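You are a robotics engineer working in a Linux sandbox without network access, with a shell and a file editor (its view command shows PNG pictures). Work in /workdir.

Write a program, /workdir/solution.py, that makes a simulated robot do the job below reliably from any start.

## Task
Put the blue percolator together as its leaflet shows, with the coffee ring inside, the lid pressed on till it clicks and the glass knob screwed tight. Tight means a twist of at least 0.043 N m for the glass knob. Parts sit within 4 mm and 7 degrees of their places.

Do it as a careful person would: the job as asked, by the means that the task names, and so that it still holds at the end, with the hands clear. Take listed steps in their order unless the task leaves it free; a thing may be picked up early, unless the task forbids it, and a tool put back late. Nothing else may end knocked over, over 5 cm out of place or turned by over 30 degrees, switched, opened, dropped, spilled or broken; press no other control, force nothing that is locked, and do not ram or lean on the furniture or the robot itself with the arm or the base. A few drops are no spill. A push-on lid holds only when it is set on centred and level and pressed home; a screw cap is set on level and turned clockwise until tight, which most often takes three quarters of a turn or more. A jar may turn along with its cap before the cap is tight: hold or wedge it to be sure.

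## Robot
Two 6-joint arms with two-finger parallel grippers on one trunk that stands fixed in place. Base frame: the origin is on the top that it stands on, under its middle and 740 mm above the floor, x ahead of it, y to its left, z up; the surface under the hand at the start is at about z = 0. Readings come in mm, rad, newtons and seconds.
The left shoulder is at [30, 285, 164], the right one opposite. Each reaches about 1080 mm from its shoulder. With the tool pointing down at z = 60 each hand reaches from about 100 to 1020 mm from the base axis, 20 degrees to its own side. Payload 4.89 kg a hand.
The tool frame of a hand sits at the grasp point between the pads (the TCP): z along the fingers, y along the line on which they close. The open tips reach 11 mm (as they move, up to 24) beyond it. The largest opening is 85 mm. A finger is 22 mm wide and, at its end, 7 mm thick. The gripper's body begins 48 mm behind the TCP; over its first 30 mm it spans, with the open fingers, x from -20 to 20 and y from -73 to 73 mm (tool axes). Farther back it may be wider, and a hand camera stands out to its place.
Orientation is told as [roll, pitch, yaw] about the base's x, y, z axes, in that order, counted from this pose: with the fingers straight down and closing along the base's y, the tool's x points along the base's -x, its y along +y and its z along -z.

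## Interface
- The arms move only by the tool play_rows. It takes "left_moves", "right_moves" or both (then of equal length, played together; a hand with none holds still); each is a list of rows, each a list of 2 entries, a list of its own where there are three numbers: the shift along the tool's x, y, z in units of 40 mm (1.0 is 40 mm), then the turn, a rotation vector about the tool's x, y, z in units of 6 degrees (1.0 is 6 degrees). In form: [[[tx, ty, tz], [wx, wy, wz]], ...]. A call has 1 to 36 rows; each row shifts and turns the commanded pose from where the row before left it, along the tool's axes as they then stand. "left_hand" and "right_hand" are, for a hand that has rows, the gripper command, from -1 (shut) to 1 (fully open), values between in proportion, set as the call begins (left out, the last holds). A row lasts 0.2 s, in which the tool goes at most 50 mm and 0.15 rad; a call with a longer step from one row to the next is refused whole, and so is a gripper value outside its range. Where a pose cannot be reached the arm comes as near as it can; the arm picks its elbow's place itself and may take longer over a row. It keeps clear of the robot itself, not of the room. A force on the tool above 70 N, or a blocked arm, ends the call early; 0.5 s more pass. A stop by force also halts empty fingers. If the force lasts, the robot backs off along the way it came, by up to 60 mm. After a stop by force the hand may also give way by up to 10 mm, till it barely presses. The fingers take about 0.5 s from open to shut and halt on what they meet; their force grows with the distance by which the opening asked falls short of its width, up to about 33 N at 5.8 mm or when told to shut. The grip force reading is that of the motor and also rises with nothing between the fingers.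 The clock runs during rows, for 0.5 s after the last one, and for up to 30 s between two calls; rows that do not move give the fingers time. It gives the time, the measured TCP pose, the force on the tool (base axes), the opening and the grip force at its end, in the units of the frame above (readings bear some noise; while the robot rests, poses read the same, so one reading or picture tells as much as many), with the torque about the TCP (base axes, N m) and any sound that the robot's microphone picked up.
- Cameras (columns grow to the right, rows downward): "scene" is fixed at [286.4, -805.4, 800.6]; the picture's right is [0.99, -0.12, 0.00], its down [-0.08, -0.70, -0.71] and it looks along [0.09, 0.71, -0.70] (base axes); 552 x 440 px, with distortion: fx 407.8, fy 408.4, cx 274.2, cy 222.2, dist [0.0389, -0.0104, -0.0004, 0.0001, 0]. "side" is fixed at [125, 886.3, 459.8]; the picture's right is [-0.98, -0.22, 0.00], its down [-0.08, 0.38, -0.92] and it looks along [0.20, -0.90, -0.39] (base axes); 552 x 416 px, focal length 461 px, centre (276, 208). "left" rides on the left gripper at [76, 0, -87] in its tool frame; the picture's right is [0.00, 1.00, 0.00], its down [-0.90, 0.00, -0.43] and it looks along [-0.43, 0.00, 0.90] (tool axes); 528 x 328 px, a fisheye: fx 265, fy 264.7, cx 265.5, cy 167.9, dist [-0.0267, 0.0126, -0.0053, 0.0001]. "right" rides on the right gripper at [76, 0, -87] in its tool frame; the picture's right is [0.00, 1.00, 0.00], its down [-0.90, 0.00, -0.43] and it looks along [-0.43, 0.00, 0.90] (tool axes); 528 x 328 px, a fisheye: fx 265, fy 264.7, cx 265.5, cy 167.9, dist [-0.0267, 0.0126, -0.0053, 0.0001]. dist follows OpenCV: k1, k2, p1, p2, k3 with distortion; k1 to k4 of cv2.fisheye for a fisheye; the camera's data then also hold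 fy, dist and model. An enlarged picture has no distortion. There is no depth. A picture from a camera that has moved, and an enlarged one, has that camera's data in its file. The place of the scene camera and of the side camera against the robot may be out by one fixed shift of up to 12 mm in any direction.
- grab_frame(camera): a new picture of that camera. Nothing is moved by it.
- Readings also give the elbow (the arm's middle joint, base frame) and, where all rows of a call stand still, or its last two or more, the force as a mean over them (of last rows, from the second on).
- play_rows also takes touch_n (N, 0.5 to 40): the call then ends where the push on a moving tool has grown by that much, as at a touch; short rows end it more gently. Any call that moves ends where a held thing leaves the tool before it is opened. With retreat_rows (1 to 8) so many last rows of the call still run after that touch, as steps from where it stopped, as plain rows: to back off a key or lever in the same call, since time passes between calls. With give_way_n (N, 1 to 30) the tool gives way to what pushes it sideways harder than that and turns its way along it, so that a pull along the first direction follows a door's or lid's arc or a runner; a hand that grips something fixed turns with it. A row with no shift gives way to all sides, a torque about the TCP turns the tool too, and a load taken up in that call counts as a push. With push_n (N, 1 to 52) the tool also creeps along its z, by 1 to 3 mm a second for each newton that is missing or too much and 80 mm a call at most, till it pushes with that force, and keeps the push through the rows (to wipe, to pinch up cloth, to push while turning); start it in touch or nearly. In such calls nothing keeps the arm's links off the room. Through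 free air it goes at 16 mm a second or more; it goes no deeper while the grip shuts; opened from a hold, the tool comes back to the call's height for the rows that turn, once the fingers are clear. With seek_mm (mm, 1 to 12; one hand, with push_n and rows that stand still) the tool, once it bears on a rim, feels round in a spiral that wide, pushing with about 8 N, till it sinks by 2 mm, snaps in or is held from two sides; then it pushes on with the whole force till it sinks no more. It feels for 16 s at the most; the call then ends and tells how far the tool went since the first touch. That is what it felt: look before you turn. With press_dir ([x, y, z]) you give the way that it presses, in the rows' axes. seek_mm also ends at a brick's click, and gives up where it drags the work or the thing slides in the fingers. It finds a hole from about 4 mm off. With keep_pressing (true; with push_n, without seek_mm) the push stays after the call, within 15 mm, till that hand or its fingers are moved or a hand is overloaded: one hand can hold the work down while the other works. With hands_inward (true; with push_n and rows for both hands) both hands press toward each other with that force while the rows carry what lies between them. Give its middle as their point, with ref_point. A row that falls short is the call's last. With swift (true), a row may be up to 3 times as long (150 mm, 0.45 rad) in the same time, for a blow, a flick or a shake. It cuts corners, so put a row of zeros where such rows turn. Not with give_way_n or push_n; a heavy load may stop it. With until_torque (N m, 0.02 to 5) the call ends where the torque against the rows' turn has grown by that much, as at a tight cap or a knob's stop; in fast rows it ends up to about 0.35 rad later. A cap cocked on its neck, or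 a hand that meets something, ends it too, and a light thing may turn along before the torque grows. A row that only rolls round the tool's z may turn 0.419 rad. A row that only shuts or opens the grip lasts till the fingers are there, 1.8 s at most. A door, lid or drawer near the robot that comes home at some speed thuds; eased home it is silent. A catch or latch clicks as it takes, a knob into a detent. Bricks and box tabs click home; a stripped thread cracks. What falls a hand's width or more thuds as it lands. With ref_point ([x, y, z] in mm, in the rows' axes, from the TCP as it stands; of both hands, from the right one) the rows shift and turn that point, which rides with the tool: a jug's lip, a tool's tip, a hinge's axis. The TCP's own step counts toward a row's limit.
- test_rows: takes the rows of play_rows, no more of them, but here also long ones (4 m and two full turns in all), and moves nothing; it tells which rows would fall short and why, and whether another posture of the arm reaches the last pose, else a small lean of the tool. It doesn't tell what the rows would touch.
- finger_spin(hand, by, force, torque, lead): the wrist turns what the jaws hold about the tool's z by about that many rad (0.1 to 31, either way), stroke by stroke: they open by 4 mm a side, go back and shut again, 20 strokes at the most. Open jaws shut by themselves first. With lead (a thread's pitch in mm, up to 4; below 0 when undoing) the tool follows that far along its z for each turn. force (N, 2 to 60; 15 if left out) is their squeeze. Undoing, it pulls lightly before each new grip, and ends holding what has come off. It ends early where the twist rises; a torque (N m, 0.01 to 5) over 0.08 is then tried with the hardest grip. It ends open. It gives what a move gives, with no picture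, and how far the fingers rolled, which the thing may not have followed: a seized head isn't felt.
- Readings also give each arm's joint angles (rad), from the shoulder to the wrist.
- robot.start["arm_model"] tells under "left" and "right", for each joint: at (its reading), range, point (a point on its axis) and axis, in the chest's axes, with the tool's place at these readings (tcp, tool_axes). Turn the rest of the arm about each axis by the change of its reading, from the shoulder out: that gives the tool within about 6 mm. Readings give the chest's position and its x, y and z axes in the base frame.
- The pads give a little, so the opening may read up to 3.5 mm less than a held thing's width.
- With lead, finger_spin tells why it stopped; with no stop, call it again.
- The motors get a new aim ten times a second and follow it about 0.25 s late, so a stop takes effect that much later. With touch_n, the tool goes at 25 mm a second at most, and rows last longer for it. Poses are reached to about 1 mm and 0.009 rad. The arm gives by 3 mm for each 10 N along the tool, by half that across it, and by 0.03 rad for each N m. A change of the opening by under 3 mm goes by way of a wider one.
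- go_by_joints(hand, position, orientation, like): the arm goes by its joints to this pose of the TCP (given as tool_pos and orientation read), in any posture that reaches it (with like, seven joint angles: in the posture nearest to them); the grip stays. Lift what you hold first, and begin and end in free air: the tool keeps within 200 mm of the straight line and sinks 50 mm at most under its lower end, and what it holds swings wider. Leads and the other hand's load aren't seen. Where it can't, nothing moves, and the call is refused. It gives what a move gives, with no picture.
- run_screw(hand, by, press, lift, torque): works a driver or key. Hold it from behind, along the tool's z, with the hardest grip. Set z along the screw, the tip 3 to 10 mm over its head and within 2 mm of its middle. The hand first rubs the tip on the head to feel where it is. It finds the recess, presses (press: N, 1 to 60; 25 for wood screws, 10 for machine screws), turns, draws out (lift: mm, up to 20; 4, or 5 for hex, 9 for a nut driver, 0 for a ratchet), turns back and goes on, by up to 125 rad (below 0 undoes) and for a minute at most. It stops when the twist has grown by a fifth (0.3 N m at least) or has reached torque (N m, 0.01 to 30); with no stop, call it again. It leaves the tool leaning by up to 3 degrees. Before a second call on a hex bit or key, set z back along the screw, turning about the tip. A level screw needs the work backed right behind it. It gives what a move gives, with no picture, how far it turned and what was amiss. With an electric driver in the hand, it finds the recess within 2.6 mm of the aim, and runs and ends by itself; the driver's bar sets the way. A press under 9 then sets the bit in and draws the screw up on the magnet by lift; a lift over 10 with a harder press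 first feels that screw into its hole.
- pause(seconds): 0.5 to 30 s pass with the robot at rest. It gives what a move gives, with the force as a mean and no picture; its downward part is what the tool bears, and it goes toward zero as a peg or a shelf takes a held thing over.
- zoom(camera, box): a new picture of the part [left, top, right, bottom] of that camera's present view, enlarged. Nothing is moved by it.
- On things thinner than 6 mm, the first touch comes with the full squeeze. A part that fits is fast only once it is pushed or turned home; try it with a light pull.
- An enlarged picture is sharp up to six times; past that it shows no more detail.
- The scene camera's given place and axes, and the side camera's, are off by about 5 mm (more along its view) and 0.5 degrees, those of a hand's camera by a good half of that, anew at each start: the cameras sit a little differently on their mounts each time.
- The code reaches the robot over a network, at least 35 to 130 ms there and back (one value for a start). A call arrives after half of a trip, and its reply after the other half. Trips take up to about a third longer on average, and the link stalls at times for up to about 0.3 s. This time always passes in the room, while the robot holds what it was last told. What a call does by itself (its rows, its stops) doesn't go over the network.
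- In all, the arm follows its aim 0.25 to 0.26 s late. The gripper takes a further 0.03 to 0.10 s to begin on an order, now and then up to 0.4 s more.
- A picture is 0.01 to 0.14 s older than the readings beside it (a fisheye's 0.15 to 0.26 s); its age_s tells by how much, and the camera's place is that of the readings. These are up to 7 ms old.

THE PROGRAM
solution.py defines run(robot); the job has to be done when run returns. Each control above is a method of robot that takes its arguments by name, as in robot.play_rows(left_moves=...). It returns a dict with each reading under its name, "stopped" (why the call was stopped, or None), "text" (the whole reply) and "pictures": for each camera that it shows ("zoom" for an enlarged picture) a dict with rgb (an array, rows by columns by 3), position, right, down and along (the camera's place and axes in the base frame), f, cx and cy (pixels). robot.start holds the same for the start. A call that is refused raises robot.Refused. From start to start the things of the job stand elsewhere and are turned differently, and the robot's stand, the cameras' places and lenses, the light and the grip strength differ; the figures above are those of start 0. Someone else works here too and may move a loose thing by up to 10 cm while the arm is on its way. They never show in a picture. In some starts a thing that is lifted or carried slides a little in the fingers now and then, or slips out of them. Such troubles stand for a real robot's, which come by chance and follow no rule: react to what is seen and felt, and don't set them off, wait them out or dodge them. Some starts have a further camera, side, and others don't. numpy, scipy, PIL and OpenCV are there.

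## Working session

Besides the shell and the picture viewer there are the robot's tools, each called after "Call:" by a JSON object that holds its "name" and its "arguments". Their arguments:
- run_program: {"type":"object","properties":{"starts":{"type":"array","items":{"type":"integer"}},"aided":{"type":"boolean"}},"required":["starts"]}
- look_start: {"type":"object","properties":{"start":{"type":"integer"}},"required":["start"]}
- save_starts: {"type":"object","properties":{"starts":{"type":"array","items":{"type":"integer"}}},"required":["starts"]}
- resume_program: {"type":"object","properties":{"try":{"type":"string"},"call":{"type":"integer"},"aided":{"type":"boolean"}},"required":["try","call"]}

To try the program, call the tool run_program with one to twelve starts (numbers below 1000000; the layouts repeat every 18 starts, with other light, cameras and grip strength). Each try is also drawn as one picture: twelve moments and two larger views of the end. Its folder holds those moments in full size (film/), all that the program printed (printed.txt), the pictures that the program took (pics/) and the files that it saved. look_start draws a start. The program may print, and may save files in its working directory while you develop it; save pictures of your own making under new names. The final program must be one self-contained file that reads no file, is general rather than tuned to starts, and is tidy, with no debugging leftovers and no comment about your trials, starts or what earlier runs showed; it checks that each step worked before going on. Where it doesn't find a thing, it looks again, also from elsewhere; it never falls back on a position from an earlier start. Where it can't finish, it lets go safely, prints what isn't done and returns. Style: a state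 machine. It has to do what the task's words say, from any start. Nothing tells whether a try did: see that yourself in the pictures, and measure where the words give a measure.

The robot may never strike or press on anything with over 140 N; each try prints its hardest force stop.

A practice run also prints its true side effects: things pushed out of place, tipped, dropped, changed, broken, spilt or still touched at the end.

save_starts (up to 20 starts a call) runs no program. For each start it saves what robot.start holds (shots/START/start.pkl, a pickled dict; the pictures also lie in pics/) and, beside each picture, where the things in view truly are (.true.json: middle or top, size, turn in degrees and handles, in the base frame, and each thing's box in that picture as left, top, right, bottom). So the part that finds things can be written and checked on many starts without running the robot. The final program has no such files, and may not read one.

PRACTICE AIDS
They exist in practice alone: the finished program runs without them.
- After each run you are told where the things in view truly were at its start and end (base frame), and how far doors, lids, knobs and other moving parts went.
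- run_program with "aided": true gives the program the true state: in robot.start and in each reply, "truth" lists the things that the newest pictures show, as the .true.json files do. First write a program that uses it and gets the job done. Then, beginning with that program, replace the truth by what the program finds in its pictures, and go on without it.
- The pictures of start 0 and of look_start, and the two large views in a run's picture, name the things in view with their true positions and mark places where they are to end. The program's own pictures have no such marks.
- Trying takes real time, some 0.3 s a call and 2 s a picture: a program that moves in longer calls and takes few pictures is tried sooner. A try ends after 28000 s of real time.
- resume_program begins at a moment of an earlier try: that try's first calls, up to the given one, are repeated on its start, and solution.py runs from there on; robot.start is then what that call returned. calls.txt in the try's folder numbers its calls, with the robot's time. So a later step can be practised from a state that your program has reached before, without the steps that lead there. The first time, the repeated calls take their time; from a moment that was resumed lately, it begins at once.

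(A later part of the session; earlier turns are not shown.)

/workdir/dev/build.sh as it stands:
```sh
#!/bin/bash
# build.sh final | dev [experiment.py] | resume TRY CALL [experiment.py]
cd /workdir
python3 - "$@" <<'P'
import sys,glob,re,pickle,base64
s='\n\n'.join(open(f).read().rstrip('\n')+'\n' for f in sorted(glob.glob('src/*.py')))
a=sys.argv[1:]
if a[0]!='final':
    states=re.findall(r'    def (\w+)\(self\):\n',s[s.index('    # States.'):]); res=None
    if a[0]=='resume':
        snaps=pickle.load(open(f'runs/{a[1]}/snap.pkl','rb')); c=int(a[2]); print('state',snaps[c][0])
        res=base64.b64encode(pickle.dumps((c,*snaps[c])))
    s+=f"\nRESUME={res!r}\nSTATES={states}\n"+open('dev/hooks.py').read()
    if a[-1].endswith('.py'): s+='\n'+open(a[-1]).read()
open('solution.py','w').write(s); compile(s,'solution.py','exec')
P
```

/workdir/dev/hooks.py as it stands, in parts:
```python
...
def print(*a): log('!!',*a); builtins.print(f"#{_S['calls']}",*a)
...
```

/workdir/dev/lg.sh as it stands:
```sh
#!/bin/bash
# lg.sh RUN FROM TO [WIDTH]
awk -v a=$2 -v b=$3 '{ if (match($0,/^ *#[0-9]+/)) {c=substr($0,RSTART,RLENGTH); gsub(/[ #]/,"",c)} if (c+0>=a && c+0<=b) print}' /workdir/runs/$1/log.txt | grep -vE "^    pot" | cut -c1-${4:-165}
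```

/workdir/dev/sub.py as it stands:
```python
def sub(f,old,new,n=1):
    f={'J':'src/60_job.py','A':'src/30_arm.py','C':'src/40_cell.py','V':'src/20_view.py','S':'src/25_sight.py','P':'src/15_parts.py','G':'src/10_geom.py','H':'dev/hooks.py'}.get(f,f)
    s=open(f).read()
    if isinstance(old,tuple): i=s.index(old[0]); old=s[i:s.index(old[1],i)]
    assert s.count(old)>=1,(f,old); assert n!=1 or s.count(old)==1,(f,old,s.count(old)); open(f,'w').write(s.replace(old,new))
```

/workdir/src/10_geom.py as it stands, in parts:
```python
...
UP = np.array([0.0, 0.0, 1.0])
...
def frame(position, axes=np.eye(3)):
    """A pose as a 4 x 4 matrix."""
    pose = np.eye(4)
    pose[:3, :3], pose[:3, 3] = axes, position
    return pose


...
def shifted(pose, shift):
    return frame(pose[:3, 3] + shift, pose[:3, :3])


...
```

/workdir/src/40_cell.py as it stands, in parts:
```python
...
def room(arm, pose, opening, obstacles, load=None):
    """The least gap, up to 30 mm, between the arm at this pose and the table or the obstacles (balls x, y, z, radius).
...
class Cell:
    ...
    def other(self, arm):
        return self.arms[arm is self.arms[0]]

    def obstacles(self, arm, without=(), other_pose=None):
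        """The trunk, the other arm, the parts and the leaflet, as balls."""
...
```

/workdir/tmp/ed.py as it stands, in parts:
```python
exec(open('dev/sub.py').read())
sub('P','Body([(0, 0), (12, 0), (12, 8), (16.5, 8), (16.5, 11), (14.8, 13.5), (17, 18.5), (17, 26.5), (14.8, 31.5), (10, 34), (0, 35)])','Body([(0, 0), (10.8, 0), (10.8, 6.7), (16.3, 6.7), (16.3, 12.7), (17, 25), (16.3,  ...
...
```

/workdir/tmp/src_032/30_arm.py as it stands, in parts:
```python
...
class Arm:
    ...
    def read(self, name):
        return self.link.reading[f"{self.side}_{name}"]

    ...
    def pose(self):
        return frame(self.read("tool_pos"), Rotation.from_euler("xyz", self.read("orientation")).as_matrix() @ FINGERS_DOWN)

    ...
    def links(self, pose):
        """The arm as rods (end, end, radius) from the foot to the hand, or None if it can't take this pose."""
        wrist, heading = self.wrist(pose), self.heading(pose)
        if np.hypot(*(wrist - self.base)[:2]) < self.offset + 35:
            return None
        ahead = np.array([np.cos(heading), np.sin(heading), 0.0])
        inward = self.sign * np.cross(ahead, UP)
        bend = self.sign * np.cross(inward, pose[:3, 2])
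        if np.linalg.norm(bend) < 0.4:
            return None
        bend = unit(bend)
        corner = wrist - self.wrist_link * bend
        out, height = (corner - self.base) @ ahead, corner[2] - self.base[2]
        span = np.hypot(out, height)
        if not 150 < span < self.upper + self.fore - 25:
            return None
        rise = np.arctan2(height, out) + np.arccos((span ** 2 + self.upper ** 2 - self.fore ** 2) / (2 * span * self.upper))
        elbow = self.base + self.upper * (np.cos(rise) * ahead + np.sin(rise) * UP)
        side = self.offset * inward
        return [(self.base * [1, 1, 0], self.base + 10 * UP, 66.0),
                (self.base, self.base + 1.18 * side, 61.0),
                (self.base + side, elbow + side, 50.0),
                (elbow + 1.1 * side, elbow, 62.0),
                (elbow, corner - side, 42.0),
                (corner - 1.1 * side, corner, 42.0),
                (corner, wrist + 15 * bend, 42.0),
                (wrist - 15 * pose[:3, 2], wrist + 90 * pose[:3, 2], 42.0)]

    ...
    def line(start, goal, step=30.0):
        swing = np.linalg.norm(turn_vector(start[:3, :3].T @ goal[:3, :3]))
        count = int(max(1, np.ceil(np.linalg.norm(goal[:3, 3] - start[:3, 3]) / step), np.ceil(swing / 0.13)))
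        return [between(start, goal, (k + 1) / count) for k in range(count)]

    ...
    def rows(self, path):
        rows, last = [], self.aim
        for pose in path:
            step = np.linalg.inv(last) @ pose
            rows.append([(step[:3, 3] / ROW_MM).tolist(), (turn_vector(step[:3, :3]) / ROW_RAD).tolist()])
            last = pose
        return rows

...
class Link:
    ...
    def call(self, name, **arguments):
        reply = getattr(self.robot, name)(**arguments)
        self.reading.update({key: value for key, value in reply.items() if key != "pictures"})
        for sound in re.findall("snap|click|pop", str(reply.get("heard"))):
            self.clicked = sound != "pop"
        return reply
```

```bash
cd /workdir && python3 - <<'P'
exec(open('dev/sub.py').read())
sub('A','(corner - 1.1 * side, corner, 42.0),','(corner - 1.25 * side, corner, 48.0),')
P
dev/build.sh dev; cat dev/t5.py; time python3 dev/t5.py 2>&1 | tail -30; ls runs | tail -30
```

```text
from lib import *
class R: pass
for s in range(18):
    r=R(); r.start=pickle.load(open(f'shots/{s}/start.pkl','rb')); T={}
    for f in glob.glob(f'shots/{s}/pics/*.true.json'):
        for t in json.load(open(f))['things']: T[t['name']]=t
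    if s==13: T['basket spring']=dict(centre=[116,160,8],foot_top_z=[0,16])
    link=Link(r); arms=[Arm(link,'left'),Arm(link,'right')]; cell=Cell(arms)
    for n,p in P.items(): cell.places[p]=frame(true_place(T,n),turn(UP*np.radians(T[NAMES[n]]['yaw'] if n=='pot' else 0)))
    arm=None; out=[]; t0=time.time()
    for p in LEAFLET_ORDER[1:]:
        g=list(islice(cell.grasps(p,cell.places[p],arm),10))
        if not g: out.append(KEY[p]+' NONE'); del cell.places[p]; continue
        arm,pose=g[0]; arm.calibrated=True
        ob=cell.obstacles(arm,[p],cell.parking(cell.other(arm)))
        gap=min(room(arm,shifted(pose,UP*z),p.width+p.slack,ob) for z in (0,50,100,150,210))
        lean=np.degrees(np.arcsin(pose[2,0]))
        out.append(f"{KEY[p][:4]} {arm.side[0]}{'' if abs(lean)<1 else ' L%d'%round(lean)} g{gap:.0f} r{np.hypot(*(arm.wrist(pose)-arm.base)[:2]):.0f}"+('' if len(g)==10 else f' N{len(g)}'))
        del cell.places[p]
    print(s,' | '.join(out),round(time.time()-t0))
0 stem l g30 r387 | spri l g30 r260 | bask l g30 r562 | ring l g30 r401 | spre l g30 r529 | lid r g30 r293 | knob l g22 r675 3
1 stem l g22 r192 | spri l g30 r316 | bask l g30 r435 | ring l L10 g24 r239 | spre l g21 r669 | lid r g30 r374 | knob r g30 r442 4
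2 stem l g26 r196 | spri l g30 r277 | bask l g30 r340 | ring l g30 r420 | spre r L10 g30 r244 | lid r g30 r273 | knob r g24 r499 5
3 stem l g30 r419 | spri l L-10 g10 r341 | bask l g30 r439 | ring r g30 r636 | spre r g30 r378 | lid r L10 g25 r259 | knob r g27 r414 9
4 stem r g30 r572 | spri l g30 r374 | bask l g26 r225 | ring l g30 r443 | spre r L10 g22 r247 | lid r g30 r302 | knob r g18 r407 5
5 stem l g30 r347 | spri l g25 r445 | bask l g30 r415 | ring l L10 g30 r280 | spre l g26 r563 | lid l g30 r682 | knob l g30 r573 5
6 stem l g30 r363 | spri l g23 r259 | bask l g30 r486 | ring l g30 r328 | spre l g30 r343 | lid r g30 r431 | knob r g30 r529 4
7 stem l g30 r317 | spri l g13 r490 | bask r g30 r669 | ring r g30 r548 | spre l g29 r668 | lid r L20 g22 r243 | knob r L10 g28 r235 8
8 stem r g30 r598 | spri l g23 r415 | bask l g30 r459 | ring l L10 g30 r278 | spre r L10 g30 r276 | lid r g30 r374 | knob r g30 r281 5
9 stem l g30 r414 | spri l L-10 g30 r237 | bask l g30 r514 | ring l g30 r348 | spre r g30 r253 | lid r g30 r298 | knob r L30 g15 r252 5
10 stem r g30 r436 | spri r g30 r467 | bask r g30 r634 | ring l g23 r281 | spre r L20 g26 r239 | lid r g30 r451 | knob r g30 r353 4
11 stem l g30 r280 | spri l L10 g30 r275 | bask l g30 r449 | ring l g30 r327 | spre l g30 r422 | lid l g27 r661 | knob r L20 g25 r248 5
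12 stem r g30 r592 | spri l g27 r455 | bask l g28 r438 | ring l g30 r252 | spre l g30 r437 | lid r g30 r346 | knob r L40 g14 r279 N8 6
13 stem r g22 r421 | spri r g30 r583 | bask l g30 r357 | ring l L10 g30 r239 | spre l g30 r474 | lid r g30 r369 | knob r g30 r267 5
14 stem l g30 r437 | spri l g30 r291 | bask r g30 r625 | ring l g30 r456 | spre l g30 r612 | lid r g30 r302 | knob l g21 r666 5
15 stem l g30 r297 | spri l L10 g22 r268 | bask l g30 r271 | ring l g30 r355 | spre l g18 r550 | lid r L20 g17 r237 | knob r g30 r286 6
16 stem r g30 r550 | spri l L10 g26 r255 | bask l g30 r436 | ring l g27 r519 | spre r L10 g29 r247 | lid r g30 r403 | knob r g30 r247 6
17 stem l g30 r364 | spri l g30 r284 | bask l L10 g21 r218 | ring l g28 r366 | spre l L-20 g29 r605 | lid l g30 r711 | knob l g26 r488 6
028_start60
028_start61
028_start62
029_start51
029_start54
029_start55
029_start57
030_start54
030_start56
030_start59
030_start62
031_start63
031_start64
031_start65
031_start66
031_start67
031_start68
031_start69
031_start70
032_start65
032_start68
032_start70
033_start54
033_start56
033_start62
034_start54
034_start56
034_start59
034_start62
035_start62
real	1m38.127s
user	1m37.503s
sys	0m0.336s
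```

```bash
cd /workdir && cat runs/035_start62/printed.txt | head -30; dev/build.sh dev dev/e_tip.py
```

```text
#614 glass knob, grasp: the fingers didn't get round it
#614 recover stopped in row 8 (left hand): the arm was blocked (forearm on something outside); the commanded pose is now the measured one
sounds  calls 616 pics 2 real 5
```

Call:
{"name": "run_program", "arguments": {"starts": [54,56,59,62], "aided": true}}

```text
start 54: the program ran to its end; ended at 1714 s after 800 calls; force stops 0; side effects: none; picture: runs/036_start54/film.png
truly, at the start (base frame, mm): enamel percolator pot middle [411.0, -202.0, 73.0], turned -178.0 degrees; pump stem middle [212.0, 64.0, 80.0], turned 154.0 degrees; basket spring middle [320.0, 429.0, 8.0], turned 142.0 degrees; coffee basket middle [353.0, -59.0, 23.0], turned -22.0 degrees; coffee filter ring middle [403.0, 212.0, 13.0], turned -110.0 degrees; spreader plate middle [216.0, -85.0, 9.0], turned 114.0 degrees; percolator lid middle [353.0, -435.0, 18.0], turned -64.0 degrees; glass knob middle [117.0, -252.0, 18.0], turned -83.0 degrees; percolator leaflet middle [633.0, 45.0, 133.0], turned -92.0 degrees
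truly, at the end (base frame, mm): enamel percolator pot middle [411.0, -202.0, 73.0], turned -178.0 degrees; pump stem middle [195.0, 176.0, 80.0], turned 109.0 degrees; basket spring middle [420.0, 78.0, 8.0], turned 100.0 degrees; coffee basket middle [353.0, -59.0, 23.0], turned -22.0 degrees; coffee filter ring middle [403.0, 212.0, 13.0], turned -110.0 degrees; spreader plate middle [216.0, -85.0, 9.0], turned 114.0 degrees; percolator lid middle [353.0, -435.0, 18.0], turned -64.0 degrees; glass knob middle [269.0, -11.0, 18.0], turned -154.0 degrees; small grate middle [440.0, 890.0, 21.0], turned -88.0 degrees; small grate middle [270.0, 890.0, 21.0], turned -92.0 degrees; red knob middle [355.0, 760.0, 14.0], turned -40.0 degrees; burner cap middle [440.0, 760.0, 8.0], turned -90.0 degrees; percolator leaflet middle [633.0, 45.0, 133.0], turned -92.0 degrees; red knob middle [270.0, 760.0, 14.0], turned -155.0 degrees
#63 pump stem tipped [230.  86.   0.] -> [225.0, 59.0, 22.0] tilt 103 
#88 pump stem, find: it has tumbled
#125   holds pump stem true tilt 0 after 2 setbacks
#132 pump stem tipped [208. 191.   0.] -> [231.0, 220.0, 22.0] tilt 103 
#157 pump stem, find: it has tumbled
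#222   holds pump stem true tilt 0 after 2 setbacks
#253 spring tipped [311. 125.   0.] -> [318.0, 120.0, 7.0] tilt 90 
#278 spring, find: it has tumbled
#320 spring, put_back: it still lies on its side
#364   holds spring true tilt 180 after 3 setbacks
#372 spring tipped [ 275. -184.    0.] -> [264.0, -166.0, 7.0] tilt 90 
#398 spring, find: it has tumbled
#439   holds spring true tilt 180 after 2 setbacks
#446 spring tipped [406.  55.   0.] -> [419.0, 77.0, 8.0] tilt 0 
#482   holds spring true tilt 0 after 1 setbacks
#496 glass knob, approach: the arm fell short
#526 glass knob tipped [328. 110.   0.] -> [338.0, 111.0, 17.0] tilt 88 
#551 glass knob, find: it has tumbled
#567 glass knob, grasp: it slipped out of the fingers
#594 glass knob, find: it has tumbled
#633   holds glass knob true tilt 0 after 4 setbacks
#640 glass knob tipped [321. 216.   0.] -> [324.0, 223.0, 17.0] tilt 88 
#665 glass knob, find: it has tumbled
#686 flipped [324.0, 224.0, 18.0] 180
#727   holds glass knob true tilt 179 after 2 setbacks
#734 glass knob tipped [271.  37.   0.] -> [270.0, -10.0, 17.0] tilt 88 
#759 glass knob, find: it has tumbled
#795   holds glass knob true tilt 0 after 2 setbacks
sounds thud thud thud calls 800 pics 158 real 2176

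start 56: the program ran to its end; ended at 1457 s after 701 calls; force stops 0; side effects: none; picture: runs/036_start56/film.png
truly, at the start (base frame, mm): enamel percolator pot middle [271.0, -50.0, 73.0], turned 162.0 degrees; pump stem middle [247.0, 361.0, 80.0], turned -48.0 degrees; basket spring middle [201.0, 181.0, 8.0], turned -125.0 degrees; coffee basket middle [387.0, 326.0, 23.0], turned 77.0 degrees; coffee filter ring middle [382.0, 151.0, 13.0], turned 12.0 degrees; spreader plate middle [228.0, -311.0, 9.0], turned 111.0 degrees; percolator lid middle [323.0, -491.0, 18.0], turned 167.0 degrees; glass knob middle [431.0, -86.0, 18.0], turned -20.0 degrees; percolator leaflet middle [630.0, 30.0, 133.0], turned -94.0 degrees
truly, at the end (base frame, mm): enamel percolator pot middle [271.0, -50.0, 73.0], turned 162.0 degrees; pump stem middle [292.0, 262.0, 80.0], turned -28.0 degrees; basket spring middle [306.0, -212.0, 7.0], turned 104.0 degrees; coffee basket middle [387.0, 326.0, 23.0], turned 77.0 degrees; coffee filter ring middle [382.0, 151.0, 13.0], turned 12.0 degrees; spreader plate middle [228.0, -311.0, 9.0], turned 111.0 degrees; percolator lid middle [323.0, -491.0, 18.0], turned 167.0 degrees; glass knob middle [298.0, 37.0, 18.0], turned -49.0 degrees; percolator leaflet middle [630.0, 30.0, 133.0], turned -94.0 degrees; small grate middle [440.0, 890.0, 21.0], turned -88.0 degrees; small grate middle [270.0, 890.0, 21.0], turned -92.0 degrees; red knob middle [355.0, 760.0, 14.0], turned -40.0 degrees; red knob middle [270.0, 760.0, 14.0], turned -155.0 degrees; burner cap middle [440.0, 760.0, 8.0], turned -90.0 degrees
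#67 pump stem tipped [288. 293.   0.] -> [291.0, 263.0, 22.0] tilt 103 
#92 pump stem, find: it has tumbled
#128   holds pump stem true tilt 0 after 2 setbacks
#133 pump stem tipped [378. -75.   0.] -> [291.0, 262.0, 80.0] tilt 0 
#168   holds pump stem true tilt 0 after 1 setbacks
#196 spring tipped [310. 103.   0.] -> [300.0, 95.0, 7.0] tilt 90 
#221 spring, find: it has tumbled
#264   holds spring true tilt 179 after 2 setbacks
#271 spring tipped [ 285. -218.    0.] -> [307.0, -211.0, 8.0] tilt 0 
#311   holds spring true tilt 0 after 1 setbacks
#318 spring tipped [ 301. -215.    0.] -> [305.0, -212.0, 7.0] tilt 90 
#344 spring, find: it has tumbled
#391 spring, put_back: it still lies on its side
#417 spring, put_back: it still lies on its side
#437 spring, put_back: it still lies on its side
#450 spring, grasp: the fingers didn't get round it
#452 spring, recover: the arm fell short
#454 spring, recover: the arm fell short
#456 spring, recover: the arm fell short
#458 spring, recover: the arm fell short
#460 spring, recover: the arm fell short
#460 GIVE UP spring the arm fell short [306.0, -212.0, 7.0] 90
#482 glass knob tipped [ 238. -225.    0.] -> [259.0, -237.0, 20.0] tilt 130 
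#507 glass knob, find: it has tumbled
#528 glass knob, put_back: it still lies on its side
#565   holds glass knob true tilt 0 after 3 setbacks
#573 glass knob tipped [ 411. -297.    0.] -> [415.0, -287.0, 17.0] tilt 88 
#598 glass knob, find: it has tumbled
#619 flipped [416.0, -283.0, 18.0] 180
#654   holds glass knob true tilt 179 after 2 setbacks
#661 glass knob tipped [321.  50.   0.] -> [299.0, 37.0, 18.0] tilt 180 
#696   holds glass knob true tilt 180 after 1 setbacks
sounds thud thud calls 701 pics 136 real 1838

start 59: the program ran to its end; ended at 1565 s after 708 calls; force stops 0; side effects: none; picture: runs/036_start59/film.png
truly, at the start (base frame, mm): enamel percolator pot middle [300.0, -12.0, 73.0], turned -94.0 degrees; pump stem middle [131.0, 80.0, 80.0], turned 89.0 degrees; basket spring middle [159.0, -14.0, 8.0], turned 40.0 degrees; coffee basket middle [422.0, 217.0, 23.0], turned -43.0 degrees; coffee filter ring middle [231.0, 250.0, 13.0], turned -44.0 degrees; spreader plate middle [435.0, 0.0, 9.0], turned 97.0 degrees; percolator lid middle [340.0, -202.0, 18.0], turned 114.0 degrees; glass knob middle [158.0, -145.0, 18.0], turned -158.0 degrees; percolator leaflet middle [599.0, 25.0, 133.0], turned -90.0 degrees
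truly, at the end (base frame, mm): enamel percolator pot middle [300.0, -12.0, 73.0], turned -94.0 degrees; pump stem middle [376.0, 311.0, 80.0], turned -77.0 degrees; basket spring middle [306.0, 207.0, 8.0], turned -45.0 degrees; coffee basket middle [422.0, 217.0, 23.0], turned -43.0 degrees; coffee filter ring middle [231.0, 250.0, 13.0], turned -44.0 degrees; spreader plate middle [435.0, 0.0, 9.0], turned 97.0 degrees; percolator lid middle [340.0, -202.0, 18.0], turned 114.0 degrees; glass knob middle [236.0, -105.0, 18.0], turned -133.0 degrees; burner cap middle [390.0, 810.0, 8.0], turned -90.0 degrees; red knob middle [305.0, 810.0, 14.0], turned -40.0 degrees; small grate middle [390.0, 940.0, 21.0], turned -88.0 degrees; red knob middle [220.0, 810.0, 14.0], turned -155.0 degrees; percolator leaflet middle [599.0, 25.0, 133.0], turned -90.0 degrees; small grate middle [220.0, 940.0, 21.0], turned -92.0 degrees
#66 pump stem tipped [325. 258.   0.] -> [358.0, 276.0, 22.0] tilt 103 
#91 pump stem, find: it has tumbled
#127   holds pump stem true tilt 0 after 2 setbacks
#134 pump stem tipped [344. 296.   0.] -> [378.0, 312.0, 22.0] tilt 103 
#159 pump stem, find: it has tumbled
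#200   holds pump stem true tilt 0 after 2 setbacks
#226 spring tipped [232.  81.   0.] -> [206.0, 82.0, 8.0] tilt 180 
#263   holds spring true tilt 180 after 1 setbacks
#271 spring tipped [326. 167.   0.] -> [320.0, 165.0, 7.0] tilt 90 
#296 spring, find: it has tumbled
#330 spring, approach: it isn't where it was
#381   holds spring true tilt 179 after 3 setbacks
#388 spring tipped [327. 216.   0.] -> [306.0, 206.0, 8.0] tilt 0 
#425   holds spring true tilt 0 after 1 setbacks
#455 glass knob tipped [223. -93.   0.] -> [217.0, -101.0, 17.0] tilt 88 
#480 glass knob, find: it has tumbled
#539   holds glass knob true tilt 0 after 2 setbacks
#546 glass knob tipped [ 201. -204.    0.] -> [203.0, -199.0, 17.0] tilt 90 
#572 glass knob, find: it has tumbled
#592 glass knob, put_back: it still lies on its side
#630   holds glass knob true tilt 1 after 3 setbacks
#637 glass knob tipped [ 246. -102.    0.] -> [236.0, -103.0, 17.0] tilt 88 
#664 glass knob, find: it has tumbled
#703   holds glass knob true tilt 0 after 2 setbacks
sounds thud thud thud calls 708 pics 138 real 2011

start 62: the program ran to its end; ended at 1510 s after 749 calls; force stops 0; side effects: none; picture: runs/036_start62/film.png
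truly, at the start (base frame, mm): enamel percolator pot middle [262.0, 26.0, 73.0], turned -85.0 degrees; pump stem middle [95.0, 177.0, 80.0], turned 66.0 degrees; basket spring middle [424.0, 221.0, 8.0], turned -157.0 degrees; coffee basket middle [410.0, 123.0, 23.0], turned 90.0 degrees; coffee filter ring middle [266.0, 299.0, 13.0], turned 114.0 degrees; spreader plate middle [263.0, -298.0, 9.0], turned 114.0 degrees; percolator lid middle [425.0, -341.0, 18.0], turned -51.0 degrees; glass knob middle [335.0, -475.0, 18.0], turned -164.0 degrees; percolator leaflet middle [648.0, -11.0, 133.0], turned -90.0 degrees
truly, at the end (base frame, mm): enamel percolator pot middle [262.0, 26.0, 73.0], turned -85.0 degrees; pump stem middle [332.0, 245.0, 80.0], turned 156.0 degrees; basket spring middle [200.0, -145.0, 8.0], turned -70.0 degrees; coffee basket middle [410.0, 123.0, 23.0], turned 90.0 degrees; coffee filter ring middle [266.0, 299.0, 13.0], turned 114.0 degrees; spreader plate middle [263.0, -298.0, 9.0], turned 114.0 degrees; percolator lid middle [425.0, -341.0, 18.0], turned -51.0 degrees; glass knob middle [396.0, -237.0, 18.0], turned -78.0 degrees; percolator leaflet middle [648.0, -11.0, 133.0], turned -90.0 degrees; small grate middle [440.0, 890.0, 21.0], turned -88.0 degrees; small grate middle [270.0, 890.0, 21.0], turned -92.0 degrees; red knob middle [355.0, 760.0, 14.0], turned -40.0 degrees; red knob middle [270.0, 760.0, 14.0], turned -155.0 degrees; burner cap middle [440.0, 760.0, 8.0], turned -90.0 degrees
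#49 pump stem, approach: it isn't where it was
#79 pump stem tipped [210.  87.   0.] -> [110.0, 85.0, 80.0] tilt 0 
#118   holds pump stem true tilt 0 after 1 setbacks
#125 pump stem tipped [308. 224.   0.] -> [332.0, 249.0, 22.0] tilt 103 
#150 pump stem, find: it has tumbled
#198   holds pump stem true tilt 0 after 2 setbacks
#229 spring tipped [ 352. -198.    0.] -> [341.0, -168.0, 7.0] tilt 90 
#255 spring, find: it has tumbled
#300 spring, put_back: it slipped out of the fingers
#344   holds spring true tilt 180 after 3 setbacks
#351 spring tipped [ 402. -168.    0.] -> [408.0, -158.0, 7.0] tilt 90 
#376 spring, find: it has tumbled
#418   holds spring true tilt 1 after 2 setbacks
#426 spring tipped [ 222. -147.    0.] -> [201.0, -146.0, 8.0] tilt 180 
#462   holds spring true tilt 179 after 1 setbacks
#493 glass knob tipped [ 376. -130.    0.] -> [381.0, -139.0, 17.0] tilt 88 
#518 glass knob, find: it has tumbled
#557   holds glass knob true tilt 1 after 2 setbacks
#564 glass knob tipped [ 377. -155.    0.] -> [380.0, -149.0, 17.0] tilt 88 
#589 glass knob, find: it has tumbled
#614 flipped [380.0, -146.0, 18.0] 180
#655   holds glass knob true tilt 180 after 2 setbacks
#663 glass knob tipped [ 416. -243.    0.] -> [403.0, -240.0, 17.0] tilt 88 
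#688 glass knob, find: it has tumbled
#710 glass knob, put_back: it still lies on its side
#744   holds glass knob true tilt 0 after 3 setbacks
sounds thud calls 749 pics 147 real 1908
```

```bash
cd /workdir && dev/lg.sh 036_start56 340 470; grep -n "any glass\|fit glass" runs/036_start5[46]/log.txt runs/036_start62/log.txt | cut -c1-220 | grep -n "18[0]\b\|179"
```

```text
#343 t=698 find spring
   #344 any spring {0: 0.22, 90: 0.38} -> ([304.8, -212.5, 7.2], 90, -150) true [305.0, -212.0, 7.0] 90 122.0
!! spring, find: it has tumbled
#344 t=698 recover spring
#346 t=705 choose spring
   test_rows: left hand would fall short: row 5, 6, 7, 8, 9, 10, 11 (row 5: the arm would meet the other arm; short by 10.0 mm and 0.1
#350 t=715 calibrate spring
   #353 fit pot q=0.47 moved=[1.5, 3.9, 0.0] tilt=0.0 err=[1.7, 2.0, 0.0] true tilt 0
   #356 fit pot q=0.53 moved=[-3.2, -0.1, 0.0] tilt=0.0 err=[-1.6, 1.9, 0.0] true tilt 0
   #359 fit pot q=0.39 moved=[2.1, -0.5, 0.0] tilt=0.0 err=[0.5, 1.4, 0.0] true tilt 0
   #362 fit pot q=0.45 moved=[-0.5, 0.2, 0.0] tilt=0.0 err=[0.0, 1.7, 0.0] true tilt 0
   #365 fit pot q=0.41 moved=[0.6, -2.2, 0.0] tilt=0.0 err=[0.7, -0.6, 0.0] true tilt 0
   #368 fit pot q=0.46 moved=[-0.5, 2.8, 0.0] tilt=0.0 err=[0.2, 2.2, 0.0] true tilt 0
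   correction [-0.82 -0.2   6.9 ] [0.19 0.1  0.67] misfit 0.143
   #369 fit pot q=0.69 moved=[-0.1, -0.6, 0.0] tilt=0.0 err=[0.0, 1.5, 0.0] true tilt 0
#369 t=740 choose spring
    right lean 0 roll 0.3
#371 t=748 find spring
   #372 any spring {90: 0.34, 0: 0.22} -> ([304.5, -211.4, 7.2], 90, -148) true [305.0, -212.0, 7.0] 90 122.0
#372 t=748 approach spring
   #374 p=[302.6, -212.7, 51.9] F=[0.0, 1.1, 0.4] Tz=-0.01 w=39.5 None 
   #375 p=[302.6, -212.8, 51.9] F=[0.0, 0.5, -0.6] Tz=0.01 w=39.5 None 
   #376 fit spring q=0.53 moved=[-0.1, -0.3, 0.0] tilt=90.0 err=[6.0, 4.4, 10.2] true tilt 90
#378 t=764 grasp spring
   #379 p=[302.3, -212.9, 24.9] F=[-0.6, 0.0, -0.6] Tz=-0.01 w=39.5 None 
#386 t=772 put_back spring
   #389 p=[302.8, -211.4, 25.8] F=[-0.1, -1.1, -0.2] Tz=0.03 w=14.2 row 7 (right hand): TOUCH 
!! spring, put_back: it still lies on its side
#391 t=789 recover spring
#393 t=792 choose spring
   test_rows: left hand would fall short: row 14, 15 (row 14: the arm would meet the other arm; short by 30.0 mm and 0.0 rad; no clear
    left lean 25 roll -1.7
#399 t=809 find spring
   #400 any spring {90: 0.4, 0: 0.14} -> ([303.0, -211.7, 7.2], 90, 19) true [305.0, -211.0, 7.0] 90 105.0
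#400 t=809 approach spring
   #402 p=[296.6, -213.3, 55.7] F=[0.1, 0.9, 0.1] Tz=-0.01 w=39.2 None 
   #403 fit spring q=0.39 moved=[3.6, 0.3, 0.0] tilt=90.0 err=[8.9, 2.2, 10.2] true tilt 90
#406 t=827 grasp spring
   #407 p=[296.9, -215.7, 29.6] F=[-0.1, -1.0, -1.1] Tz=0.01 w=39.2 None 
#412 t=834 put_back spring
   #415 p=[297.2, -212.5, 28.2] F=[0.6, 0.0, 0.8] Tz=-0.02 w=14.5 row 7 (left hand): TOUCH 
!! spring, put_back: it still lies on its side
#417 t=848 recover spring
#419 t=850 choose spring
   test_rows: left hand would fall short: row 14, 15 (row 14: the arm would meet the other arm; short by 30.0 mm and 0.0 rad; no clear
    left lean 25 roll -1.7
#422 t=853 find spring
   #423 any spring {90: 0.39, 0: 0.17} -> ([302.3, -211.5, 7.2], 90, -161) true [304.0, -211.0, 7.0] 90 105.0
#423 t=853 approach spring
   #425 p=[294.6, -214.3, 58.9] F=[-0.9, 0.9, 0.0] Tz=-0.02 w=39.0 None 
   #426 fit spring q=0.37 moved=[3.5, 0.2, 0.0] tilt=90.0 err=[9.1, 2.2, 10.2] true tilt 90
#428 t=870 grasp spring
   #429 p=[297.0, -214.0, 28.8] F=[0.1, -1.3, 0.1] Tz=-0.01 w=39.0 None 
#432 t=876 put_back spring
   #435 p=[297.8, -214.2, 28.0] F=[1.0, -0.6, 1.2] Tz=0.01 w=14.6 row 7 (left hand): TOUCH 
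!! spring, put_back: it still lies on its side
#437 t=890 recover spring
#439 t=893 choose spring
   test_rows: left hand would fall short: row 14, 15 (row 14: the arm would meet the other arm; short by 37.0 mm and 0.0 rad; no clear
    left lean 25 roll -1.7
#442 t=896 find spring
   #443 any spring {90: 0.39, 0: 0.08} -> ([304.3, -212.7, 7.2], 90, -162) true [306.0, -212.0, 7.0] 90 104.0
#443 t=896 approach spring
   #445 p=[296.5, -214.3, 56.6] F=[0.0, -0.4, 0.0] Tz=-0.01 w=39.3 None 
   #446 fit spring q=0.36 moved=[4.5, 0.4, 0.0] tilt=90.0 err=[10.1, 2.1, 10.2] true tilt 90
#449 t=914 grasp spring
   #450 p=[300.2, -215.0, 43.9] F=[0.1, -0.2, -0.1] Tz=0.01 w=39.3 None 
!! spring, grasp: the fingers didn't get round it
#450 t=915 recover spring
!! spring, recover: the arm fell short
#452 t=920 recover spring
!! spring, recover: the arm fell short
#454 t=922 recover spring
!! spring, recover: the arm fell short
#456 t=924 recover spring
!! spring, recover: the arm fell short
#458 t=927 recover spring
!! spring, recover: the arm fell short
#460 t=929 give_up spring
!! GIVE UP spring the arm fell short [306.0, -212.0, 7.0] 90
#460 t=929 choose glass knob
    right lean 0 roll 0.1
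#465 t=946 find glass knob
   #466 fit glass knob q=0.78 moved=[0.8, -0.4, 0.0] tilt=0.0 err=[-0.2, 1.6, 0.0] true tilt 0
#466 t=946 approach glass knob
   #468 p=[430.9, -84.1, 72.6] F=[0.0, 0.3, 0.2] Tz=0.02 w=57.5 None 
   #469 fit glass knob q=0.82 moved=[0.2, -0.1, 0.0] tilt=0.0 err=[0.0, 1.5, 0.0] true tilt 0
#470 t=957 grasp glass knob
4:runs/036_start54/log.txt:282:   #551 any glass knob {0: 0.24, 88: 0.41, 130: 0.2, 180: 0.17} -> ([337.9, 111.1, 16.7], 88, 8) true [338.0, 111.0, 17.0] 88 -79.0
5:runs/036_start54/log.txt:288:   #556 any glass knob {88: 0.57, 0: 0.25, 130: 0.24, 180: 0.19} -> ([337.6, 111.0, 16.7], 88, 9) true [338.0, 111.0, 17.0] 88 -79.0
7:runs/036_start54/log.txt:305:   #594 any glass knob {0: 0.23, 88: 0.42, 130: 0.19, 180: 0.14} -> ([348.4, 105.6, 16.7], 88, 52) true [349.0, 106.0, 17.0] 88 -35.0
8:runs/036_start54/log.txt:311:   #599 any glass knob {88: 0.49, 0: 0.19, 130: 0.22, 180: 0.2} -> ([348.1, 105.4, 16.7], 88, 52) true [349.0, 106.0, 17.0] 88 -35.0
10:runs/036_start54/log.txt:323:   #617 any glass knob {0: 0.68, 88: 0.25, 130: 0.23, 180: 0.34} -> ([348.4, 102.8, 17.5], 0, 45) true [349.0, 104.0, 18.0] 0 3.0
12:runs/036_start54/log.txt:341:   #665 any glass knob {0: 0.22, 88: 0.48, 130: 0.23, 180: 0.16} -> ([323.3, 223.4, 16.7], 88, 69) true [324.0, 223.0, 17.0] 88 -21.0
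13:runs/036_start54/log.txt:347:   #670 any glass knob {88: 0.48, 0: 0.24, 130: 0.2, 180: 0.17} -> ([323.3, 223.5, 16.7], 88, 69) true [324.0, 223.0, 17.0] 88 -21.0
15:runs/036_start54/log.txt:364:   #711 any glass knob {0: 0.57, 88: 0.25, 130: 0.24, 180: 0.49} -> ([322.5, 223.6, 17.5], 0, 0) true [324.0, 224.0, 18.0] 180 171.0
16:runs/036_start54/log.txt:368:   #714 fit glass knob q=0.66 moved=[0.0, 0.0, 0.0] tilt=0.0 err=[-1.5, -0.4, 0.0] true tilt 180
17:runs/036_start54/log.txt:382:   #759 any glass knob {0: 0.28, 88: 0.56, 130: 0.31, 180: 0.2} -> ([269.1, -9.7, 16.7], 88, 86) true [270.0, -10.0, 17.0] 88 -176.0
18:runs/036_start54/log.txt:388:   #766 any glass knob {88: 0.52, 0: 0.24, 130: 0.24, 180: 0.21} -> ([269.7, -9.7, 16.7], 88, 86) true [270.0, -10.0, 17.0] 88 -176.0
20:runs/036_start54/log.txt:399:   #785 any glass knob {0: 0.75, 88: 0.25, 130: 0.22, 180: 0.36} -> ([269.3, -10.1, 17.5], 0, 45) true [269.0, -11.0, 18.0] 0 -152.0
24:runs/036_start56/log.txt:254:   #507 any glass knob {0: 0.29, 88: 0.3, 130: 0.53, 180: 0.16} -> ([258.9, -236.0, 19.9], 130, -22) true [259.0, -237.0, 20.0] 130 -162.0
25:runs/036_start56/log.txt:260:   #512 any glass knob {130: 0.54, 0: 0.32, 88: 0.3, 180: 0.21} -> ([257.6, -235.9, 19.9], 130, -22) true [259.0, -237.0, 20.0] 130 -162.0
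27:runs/036_start56/log.txt:274:   #533 any glass knob {88: 0.55, 0: 0.26, 130: 0.21, 180: 0.19} -> ([256.2, -234.3, 16.7], 88, 0) true [258.0, -235.0, 17.0] 88 -86.0
29:runs/036_start56/log.txt:286:   #554 any glass knob {0: 0.73, 88: 0.25, 130: 0.21, 180: 0.33} -> ([254.3, -232.9, 17.5], 0, -45) true [255.0, -234.0, 18.0] 0 -71.0
31:runs/036_start56/log.txt:303:   #598 any glass knob {0: 0.24, 88: 0.43, 130: 0.19, 180: 0.13} -> ([415.4, -285.7, 16.7], 88, 68) true [415.0, -287.0, 17.0] 88 155.0
32:runs/036_start56/log.txt:309:   #603 any glass knob {88: 0.48, 0: 0.18, 130: 0.21, 180: 0.16} -> ([415.3, -283.8, 16.7], 88, 68) true [415.0, -287.0, 17.0] 88 155.0
34:runs/036_start56/log.txt:326:   #644 any glass knob {0: 0.59, 88: 0.26, 130: 0.23, 180: 0.56} -> ([414.9, -281.3, 17.5], 0, 0) true [416.0, -283.0, 18.0] 180 -88.0
35:runs/036_start56/log.txt:330:   #647 fit glass knob q=0.54 moved=[0.2, -0.2, 0.0] tilt=0.0 err=[-0.9, 1.5, 0.0] true tilt 180
36:runs/036_start56/log.txt:344:   #686 any glass knob {0: 0.56, 88: 0.32, 130: 0.3, 180: 0.57} -> ([298.6, 38.2, 17.5], 0, 0) true [299.0, 37.0, 18.0] 180 -48.0
37:runs/036_start56/log.txt:348:   #689 fit glass knob q=0.48 moved=[-0.2, -0.5, 0.0] tilt=0.0 err=[-0.6, 0.6, 0.0] true tilt 180
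40:runs/036_start62/log.txt:232:   #518 any glass knob {0: 0.21, 88: 0.48, 130: 0.21, 180: 0.15} -> ([380.2, -139.3, 16.7], 88, -59) true [381.0, -139.0, 17.0] 88 -151.0
41:runs/036_start62/log.txt:238:   #523 any glass knob {88: 0.47, 0: 0.22, 130: 0.19, 180: 0.2} -> ([379.7, -137.7, 16.7], 88, -60) true [381.0, -139.0, 17.0] 88 -151.0
43:runs/036_start62/log.txt:250:   #545 any glass knob {0: 0.64, 88: 0.25, 130: 0.21, 180: 0.3} -> ([377.6, -137.2, 17.5], 0, 0) true [378.0, -138.0, 18.0] 0 -117.0
45:runs/036_start62/log.txt:267:   #589 any glass knob {0: 0.22, 88: 0.41, 130: 0.19, 180: 0.13} -> ([379.6, -148.1, 16.7], 88, 69) true [380.0, -149.0, 17.0] 88 -26.0
46:runs/036_start62/log.txt:273:   #594 any glass knob {88: 0.37, 0: 0.35, 130: 0.21, 180: 0.19} -> ([380.5, -146.2, 16.7], 88, 69) true [380.0, -149.0, 17.0] 88 -26.0
48:runs/036_start62/log.txt:290:   #639 any glass knob {0: 0.6, 88: 0.24, 130: 0.24, 180: 0.46} -> ([378.9, -145.6, 17.5], 0, 0) true [380.0, -146.0, 18.0] 180 63.0
49:runs/036_start62/log.txt:294:   #642 fit glass knob q=0.72 moved=[-0.5, 0.5, 0.0] tilt=0.0 err=[-1.6, 0.9, 0.0] true tilt 180
50:runs/036_start62/log.txt:307:   #688 any glass knob {0: 0.22, 88: 0.4, 130: 0.2, 180: 0.16} -> ([401.9, -240.4, 16.7], 88, -13) true [403.0, -240.0, 17.0] 88 -102.0
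51:runs/036_start62/log.txt:313:   #693 any glass knob {88: 0.45, 0: 0.25, 130: 0.18, 180: 0.16} -> ([401.2, -239.9, 16.7], 88, -13) true [403.0, -240.0, 17.0] 88 -102.0
53:runs/036_start62/log.txt:327:   #714 any glass knob {88: 0.49, 0: 0.22, 130: 0.19, 180: 0.17} -> ([400.2, -239.3, 16.7], 88, -45) true [402.0, -241.0, 17.0] 88 -134.0
55:runs/036_start62/log.txt:339:   #732 any glass knob {0: 0.68, 88: 0.28, 130: 0.21, 180: 0.3} -> ([396.8, -238.2, 17.5], 0, -15) true [397.0, -238.0, 18.0] 0 -78.0
```

```bash
cd /workdir && sed -n 448,462p runs/036_start56/calls.txt | cut -c1-400; grep -n "test_rows" runs/036_start56/log.txt | cut -c1-250; ls runs/036_start56/film | head -30
```

```text
448 912.9 s play_rows
449 913.7 s play_rows
450 915.0 s play_rows
451 916.4 s play_rows
452 919.8 s play_rows
453 921.4 s play_rows
454 922.1 s play_rows
455 923.5 s play_rows
456 924.3 s play_rows
457 925.8 s play_rows
458 926.6 s play_rows
459 928.2 s play_rows
460 929.0 s play_rows
461 930.0 s test_rows
462 937.8 s play_rows
160:   test_rows: left hand would fall short: row 5, 6, 7, 8, 9, 10, 11 (row 5: the arm would meet the other arm; short by 10.0 mm and 0.1
185:   test_rows: left hand would fall short: row 14, 15 (row 14: the arm would meet the other arm; short by 30.0 mm and 0.0 rad; no clear
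199:   test_rows: left hand would fall short: row 14, 15 (row 14: the arm would meet the other arm; short by 30.0 mm and 0.0 rad; no clear
213:   test_rows: left hand would fall short: row 14, 15 (row 14: the arm would meet the other arm; short by 37.0 mm and 0.0 rad; no clear
00_0s.png
01_48s.png
02_87s.png
03_142s.png
04_228s.png
05_343s.png
06_480s.png
07_671s.png
08_883s.png
09_1095s.png
10_1282s.png
11_1457s.png
```

View /workdir/runs/036_start56/film.png

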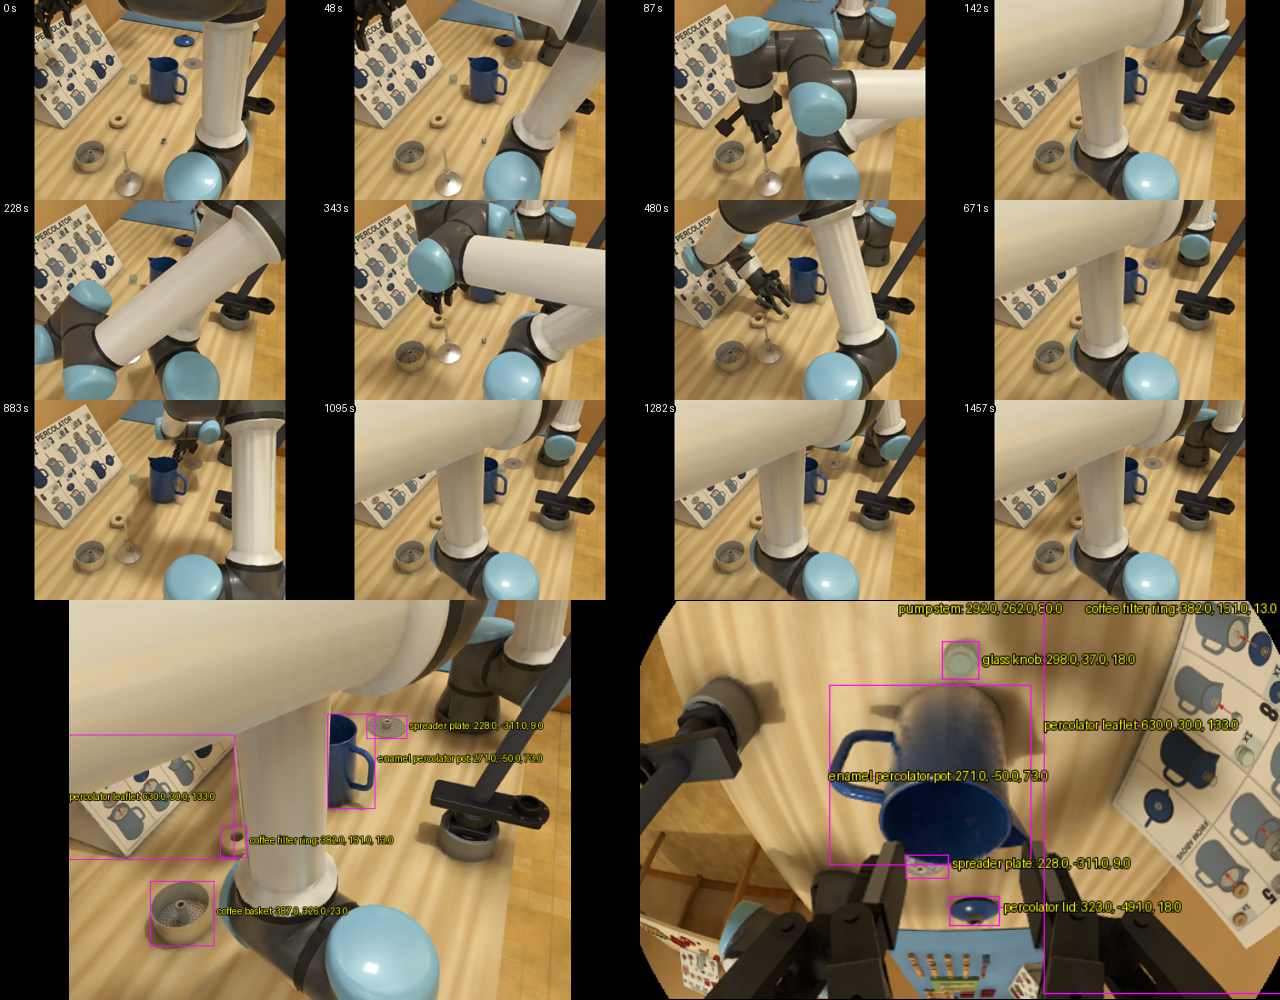

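```bash
cd /workdir && cat > dev/e_x.py <<'P'
def before(j,state):
    arm=j.arm
    print(arm.side,arm.pose.round(2).tolist(),arm.read('joint angles'),j.cell.other(arm).pose[:3,3])
    for e in j.cell.arms: e.aim=e.pose
    print('room',room(arm,arm.pose,40,j.cell.obstacles(arm)))
    for nm,goal in (('up',shifted(arm.aim,UP*200)),('back',arm.aim@frame([0,0,-200]))):
        print(nm,j.link.call('test_rows',left_moves=arm.rows(arm.line(arm.aim,goal,20)))['text'])
    r=j.link.call('play_rows',left_moves=arm.rows(arm.line(arm.aim,shifted(arm.aim,UP*200),15))); print(r['text'])
    return 'end'
P
dev/build.sh resume 036_start56 450 dev/e_x.py
```

```text
state recover
```

Call:
{"name": "resume_program", "arguments": {"try": "036_start56", "call": 450, "aided": true}}

```text
start 56: the program ran to its end; ended at 920 s after 3 calls; force stops 0; side effects: none; picture: runs/037_start56/film.png
truly, at the start (base frame, mm): enamel percolator pot middle [271.0, -50.0, 73.0], turned 162.0 degrees; pump stem middle [247.0, 361.0, 80.0], turned -48.0 degrees; basket spring middle [201.0, 181.0, 8.0], turned -125.0 degrees; coffee basket middle [387.0, 326.0, 23.0], turned 77.0 degrees; coffee filter ring middle [382.0, 151.0, 13.0], turned 12.0 degrees; spreader plate middle [228.0, -311.0, 9.0], turned 111.0 degrees; percolator lid middle [323.0, -491.0, 18.0], turned 167.0 degrees; glass knob middle [431.0, -86.0, 18.0], turned -20.0 degrees; percolator leaflet middle [630.0, 30.0, 133.0], turned -94.0 degrees
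truly, at the end (base frame, mm): enamel percolator pot middle [271.0, -50.0, 73.0], turned 162.0 degrees; pump stem middle [292.0, 262.0, 80.0], turned -28.0 degrees; basket spring middle [285.0, -214.0, 7.0], turned 103.0 degrees; coffee basket middle [387.0, 326.0, 23.0], turned 77.0 degrees; coffee filter ring middle [382.0, 151.0, 13.0], turned 12.0 degrees; spreader plate middle [228.0, -311.0, 9.0], turned 111.0 degrees; percolator lid middle [323.0, -491.0, 18.0], turned 167.0 degrees; glass knob middle [431.0, -86.0, 18.0], turned -20.0 degrees; short log middle [308.0, -850.0, 10.0], turned -91.0 degrees; short log middle [252.0, -850.0, 10.0], turned -89.0 degrees; percolator leaflet middle [630.0, 30.0, 133.0], turned -94.0 degrees; short log middle [196.0, -850.0, 10.0], turned -92.0 degrees; long log middle [308.0, -1000.0, 10.0], turned -91.0 degrees
#450 left [[0.85, 0.36, 0.39, 302.1], [0.32, -0.93, 0.16, -212.5], [0.42, -0.01, -0.91, 39.7], [0.0, 0.0, 0.0, 1.0]] [1.159, 0.668, 0.0, 1.562, 2.246, 2.007, -1.623] [ 360.  -818.4  413.9]
#450 room 11.239094060197411
#451 up every row is in reach
#452 back left hand would fall short: row 5, 6, 7, 8, 9, 10 (row 5: the arm would meet the other arm; short by 10.0 mm and 0.0 rad; no clear posture reaches the last pose from here; it does with the tool turned by [-0.436, -0.175, -0.227] rad about the base axes)
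#453 t: 920.0
left_tool_pos: [300.2, -213.4, 240.2]
left_orientation: [-0.005, 0.436, -2.779]
left_ft_force: [0.0, -0.2, -0.4]
left_torque: [0.01, 0.03, -0.01]
left_gripper_width: 39.7
left_grasp_force: 0.0
left_joint angles: [1.161, 0.466, 0.0, 1.326, 1.806, 2.007, -1.62]
left_elbow: [129.4, 240.9, 544.6]
right_tool_pos: [360.0, -818.4, 413.9]
right_orientation: [-0.012, 0.007, -1.204]
right_ft_force: [-0.1, 0.3, -0.9]
right_torque: [-0.01, -0.02, 0.01]
right_gripper_width: 36.6
right_grasp_force: 0.2
right_joint angles: [-1.192, -0.007, 0.0, 1.405, 1.391, 1.583, 0.012]
right_elbow: [65.4, -413.1, 590.8]
left joints allow a turn about the tool's z of: [1.396, -4.538]
chest position: [-0.1, 0.0, 164.1]
chest axes: [[1.0, 0.0, 0.0], [0.0, 1.0, 0.0], [0.0, 0.0, 1.0]]
sounds  calls 453 pics 0 real 4
```

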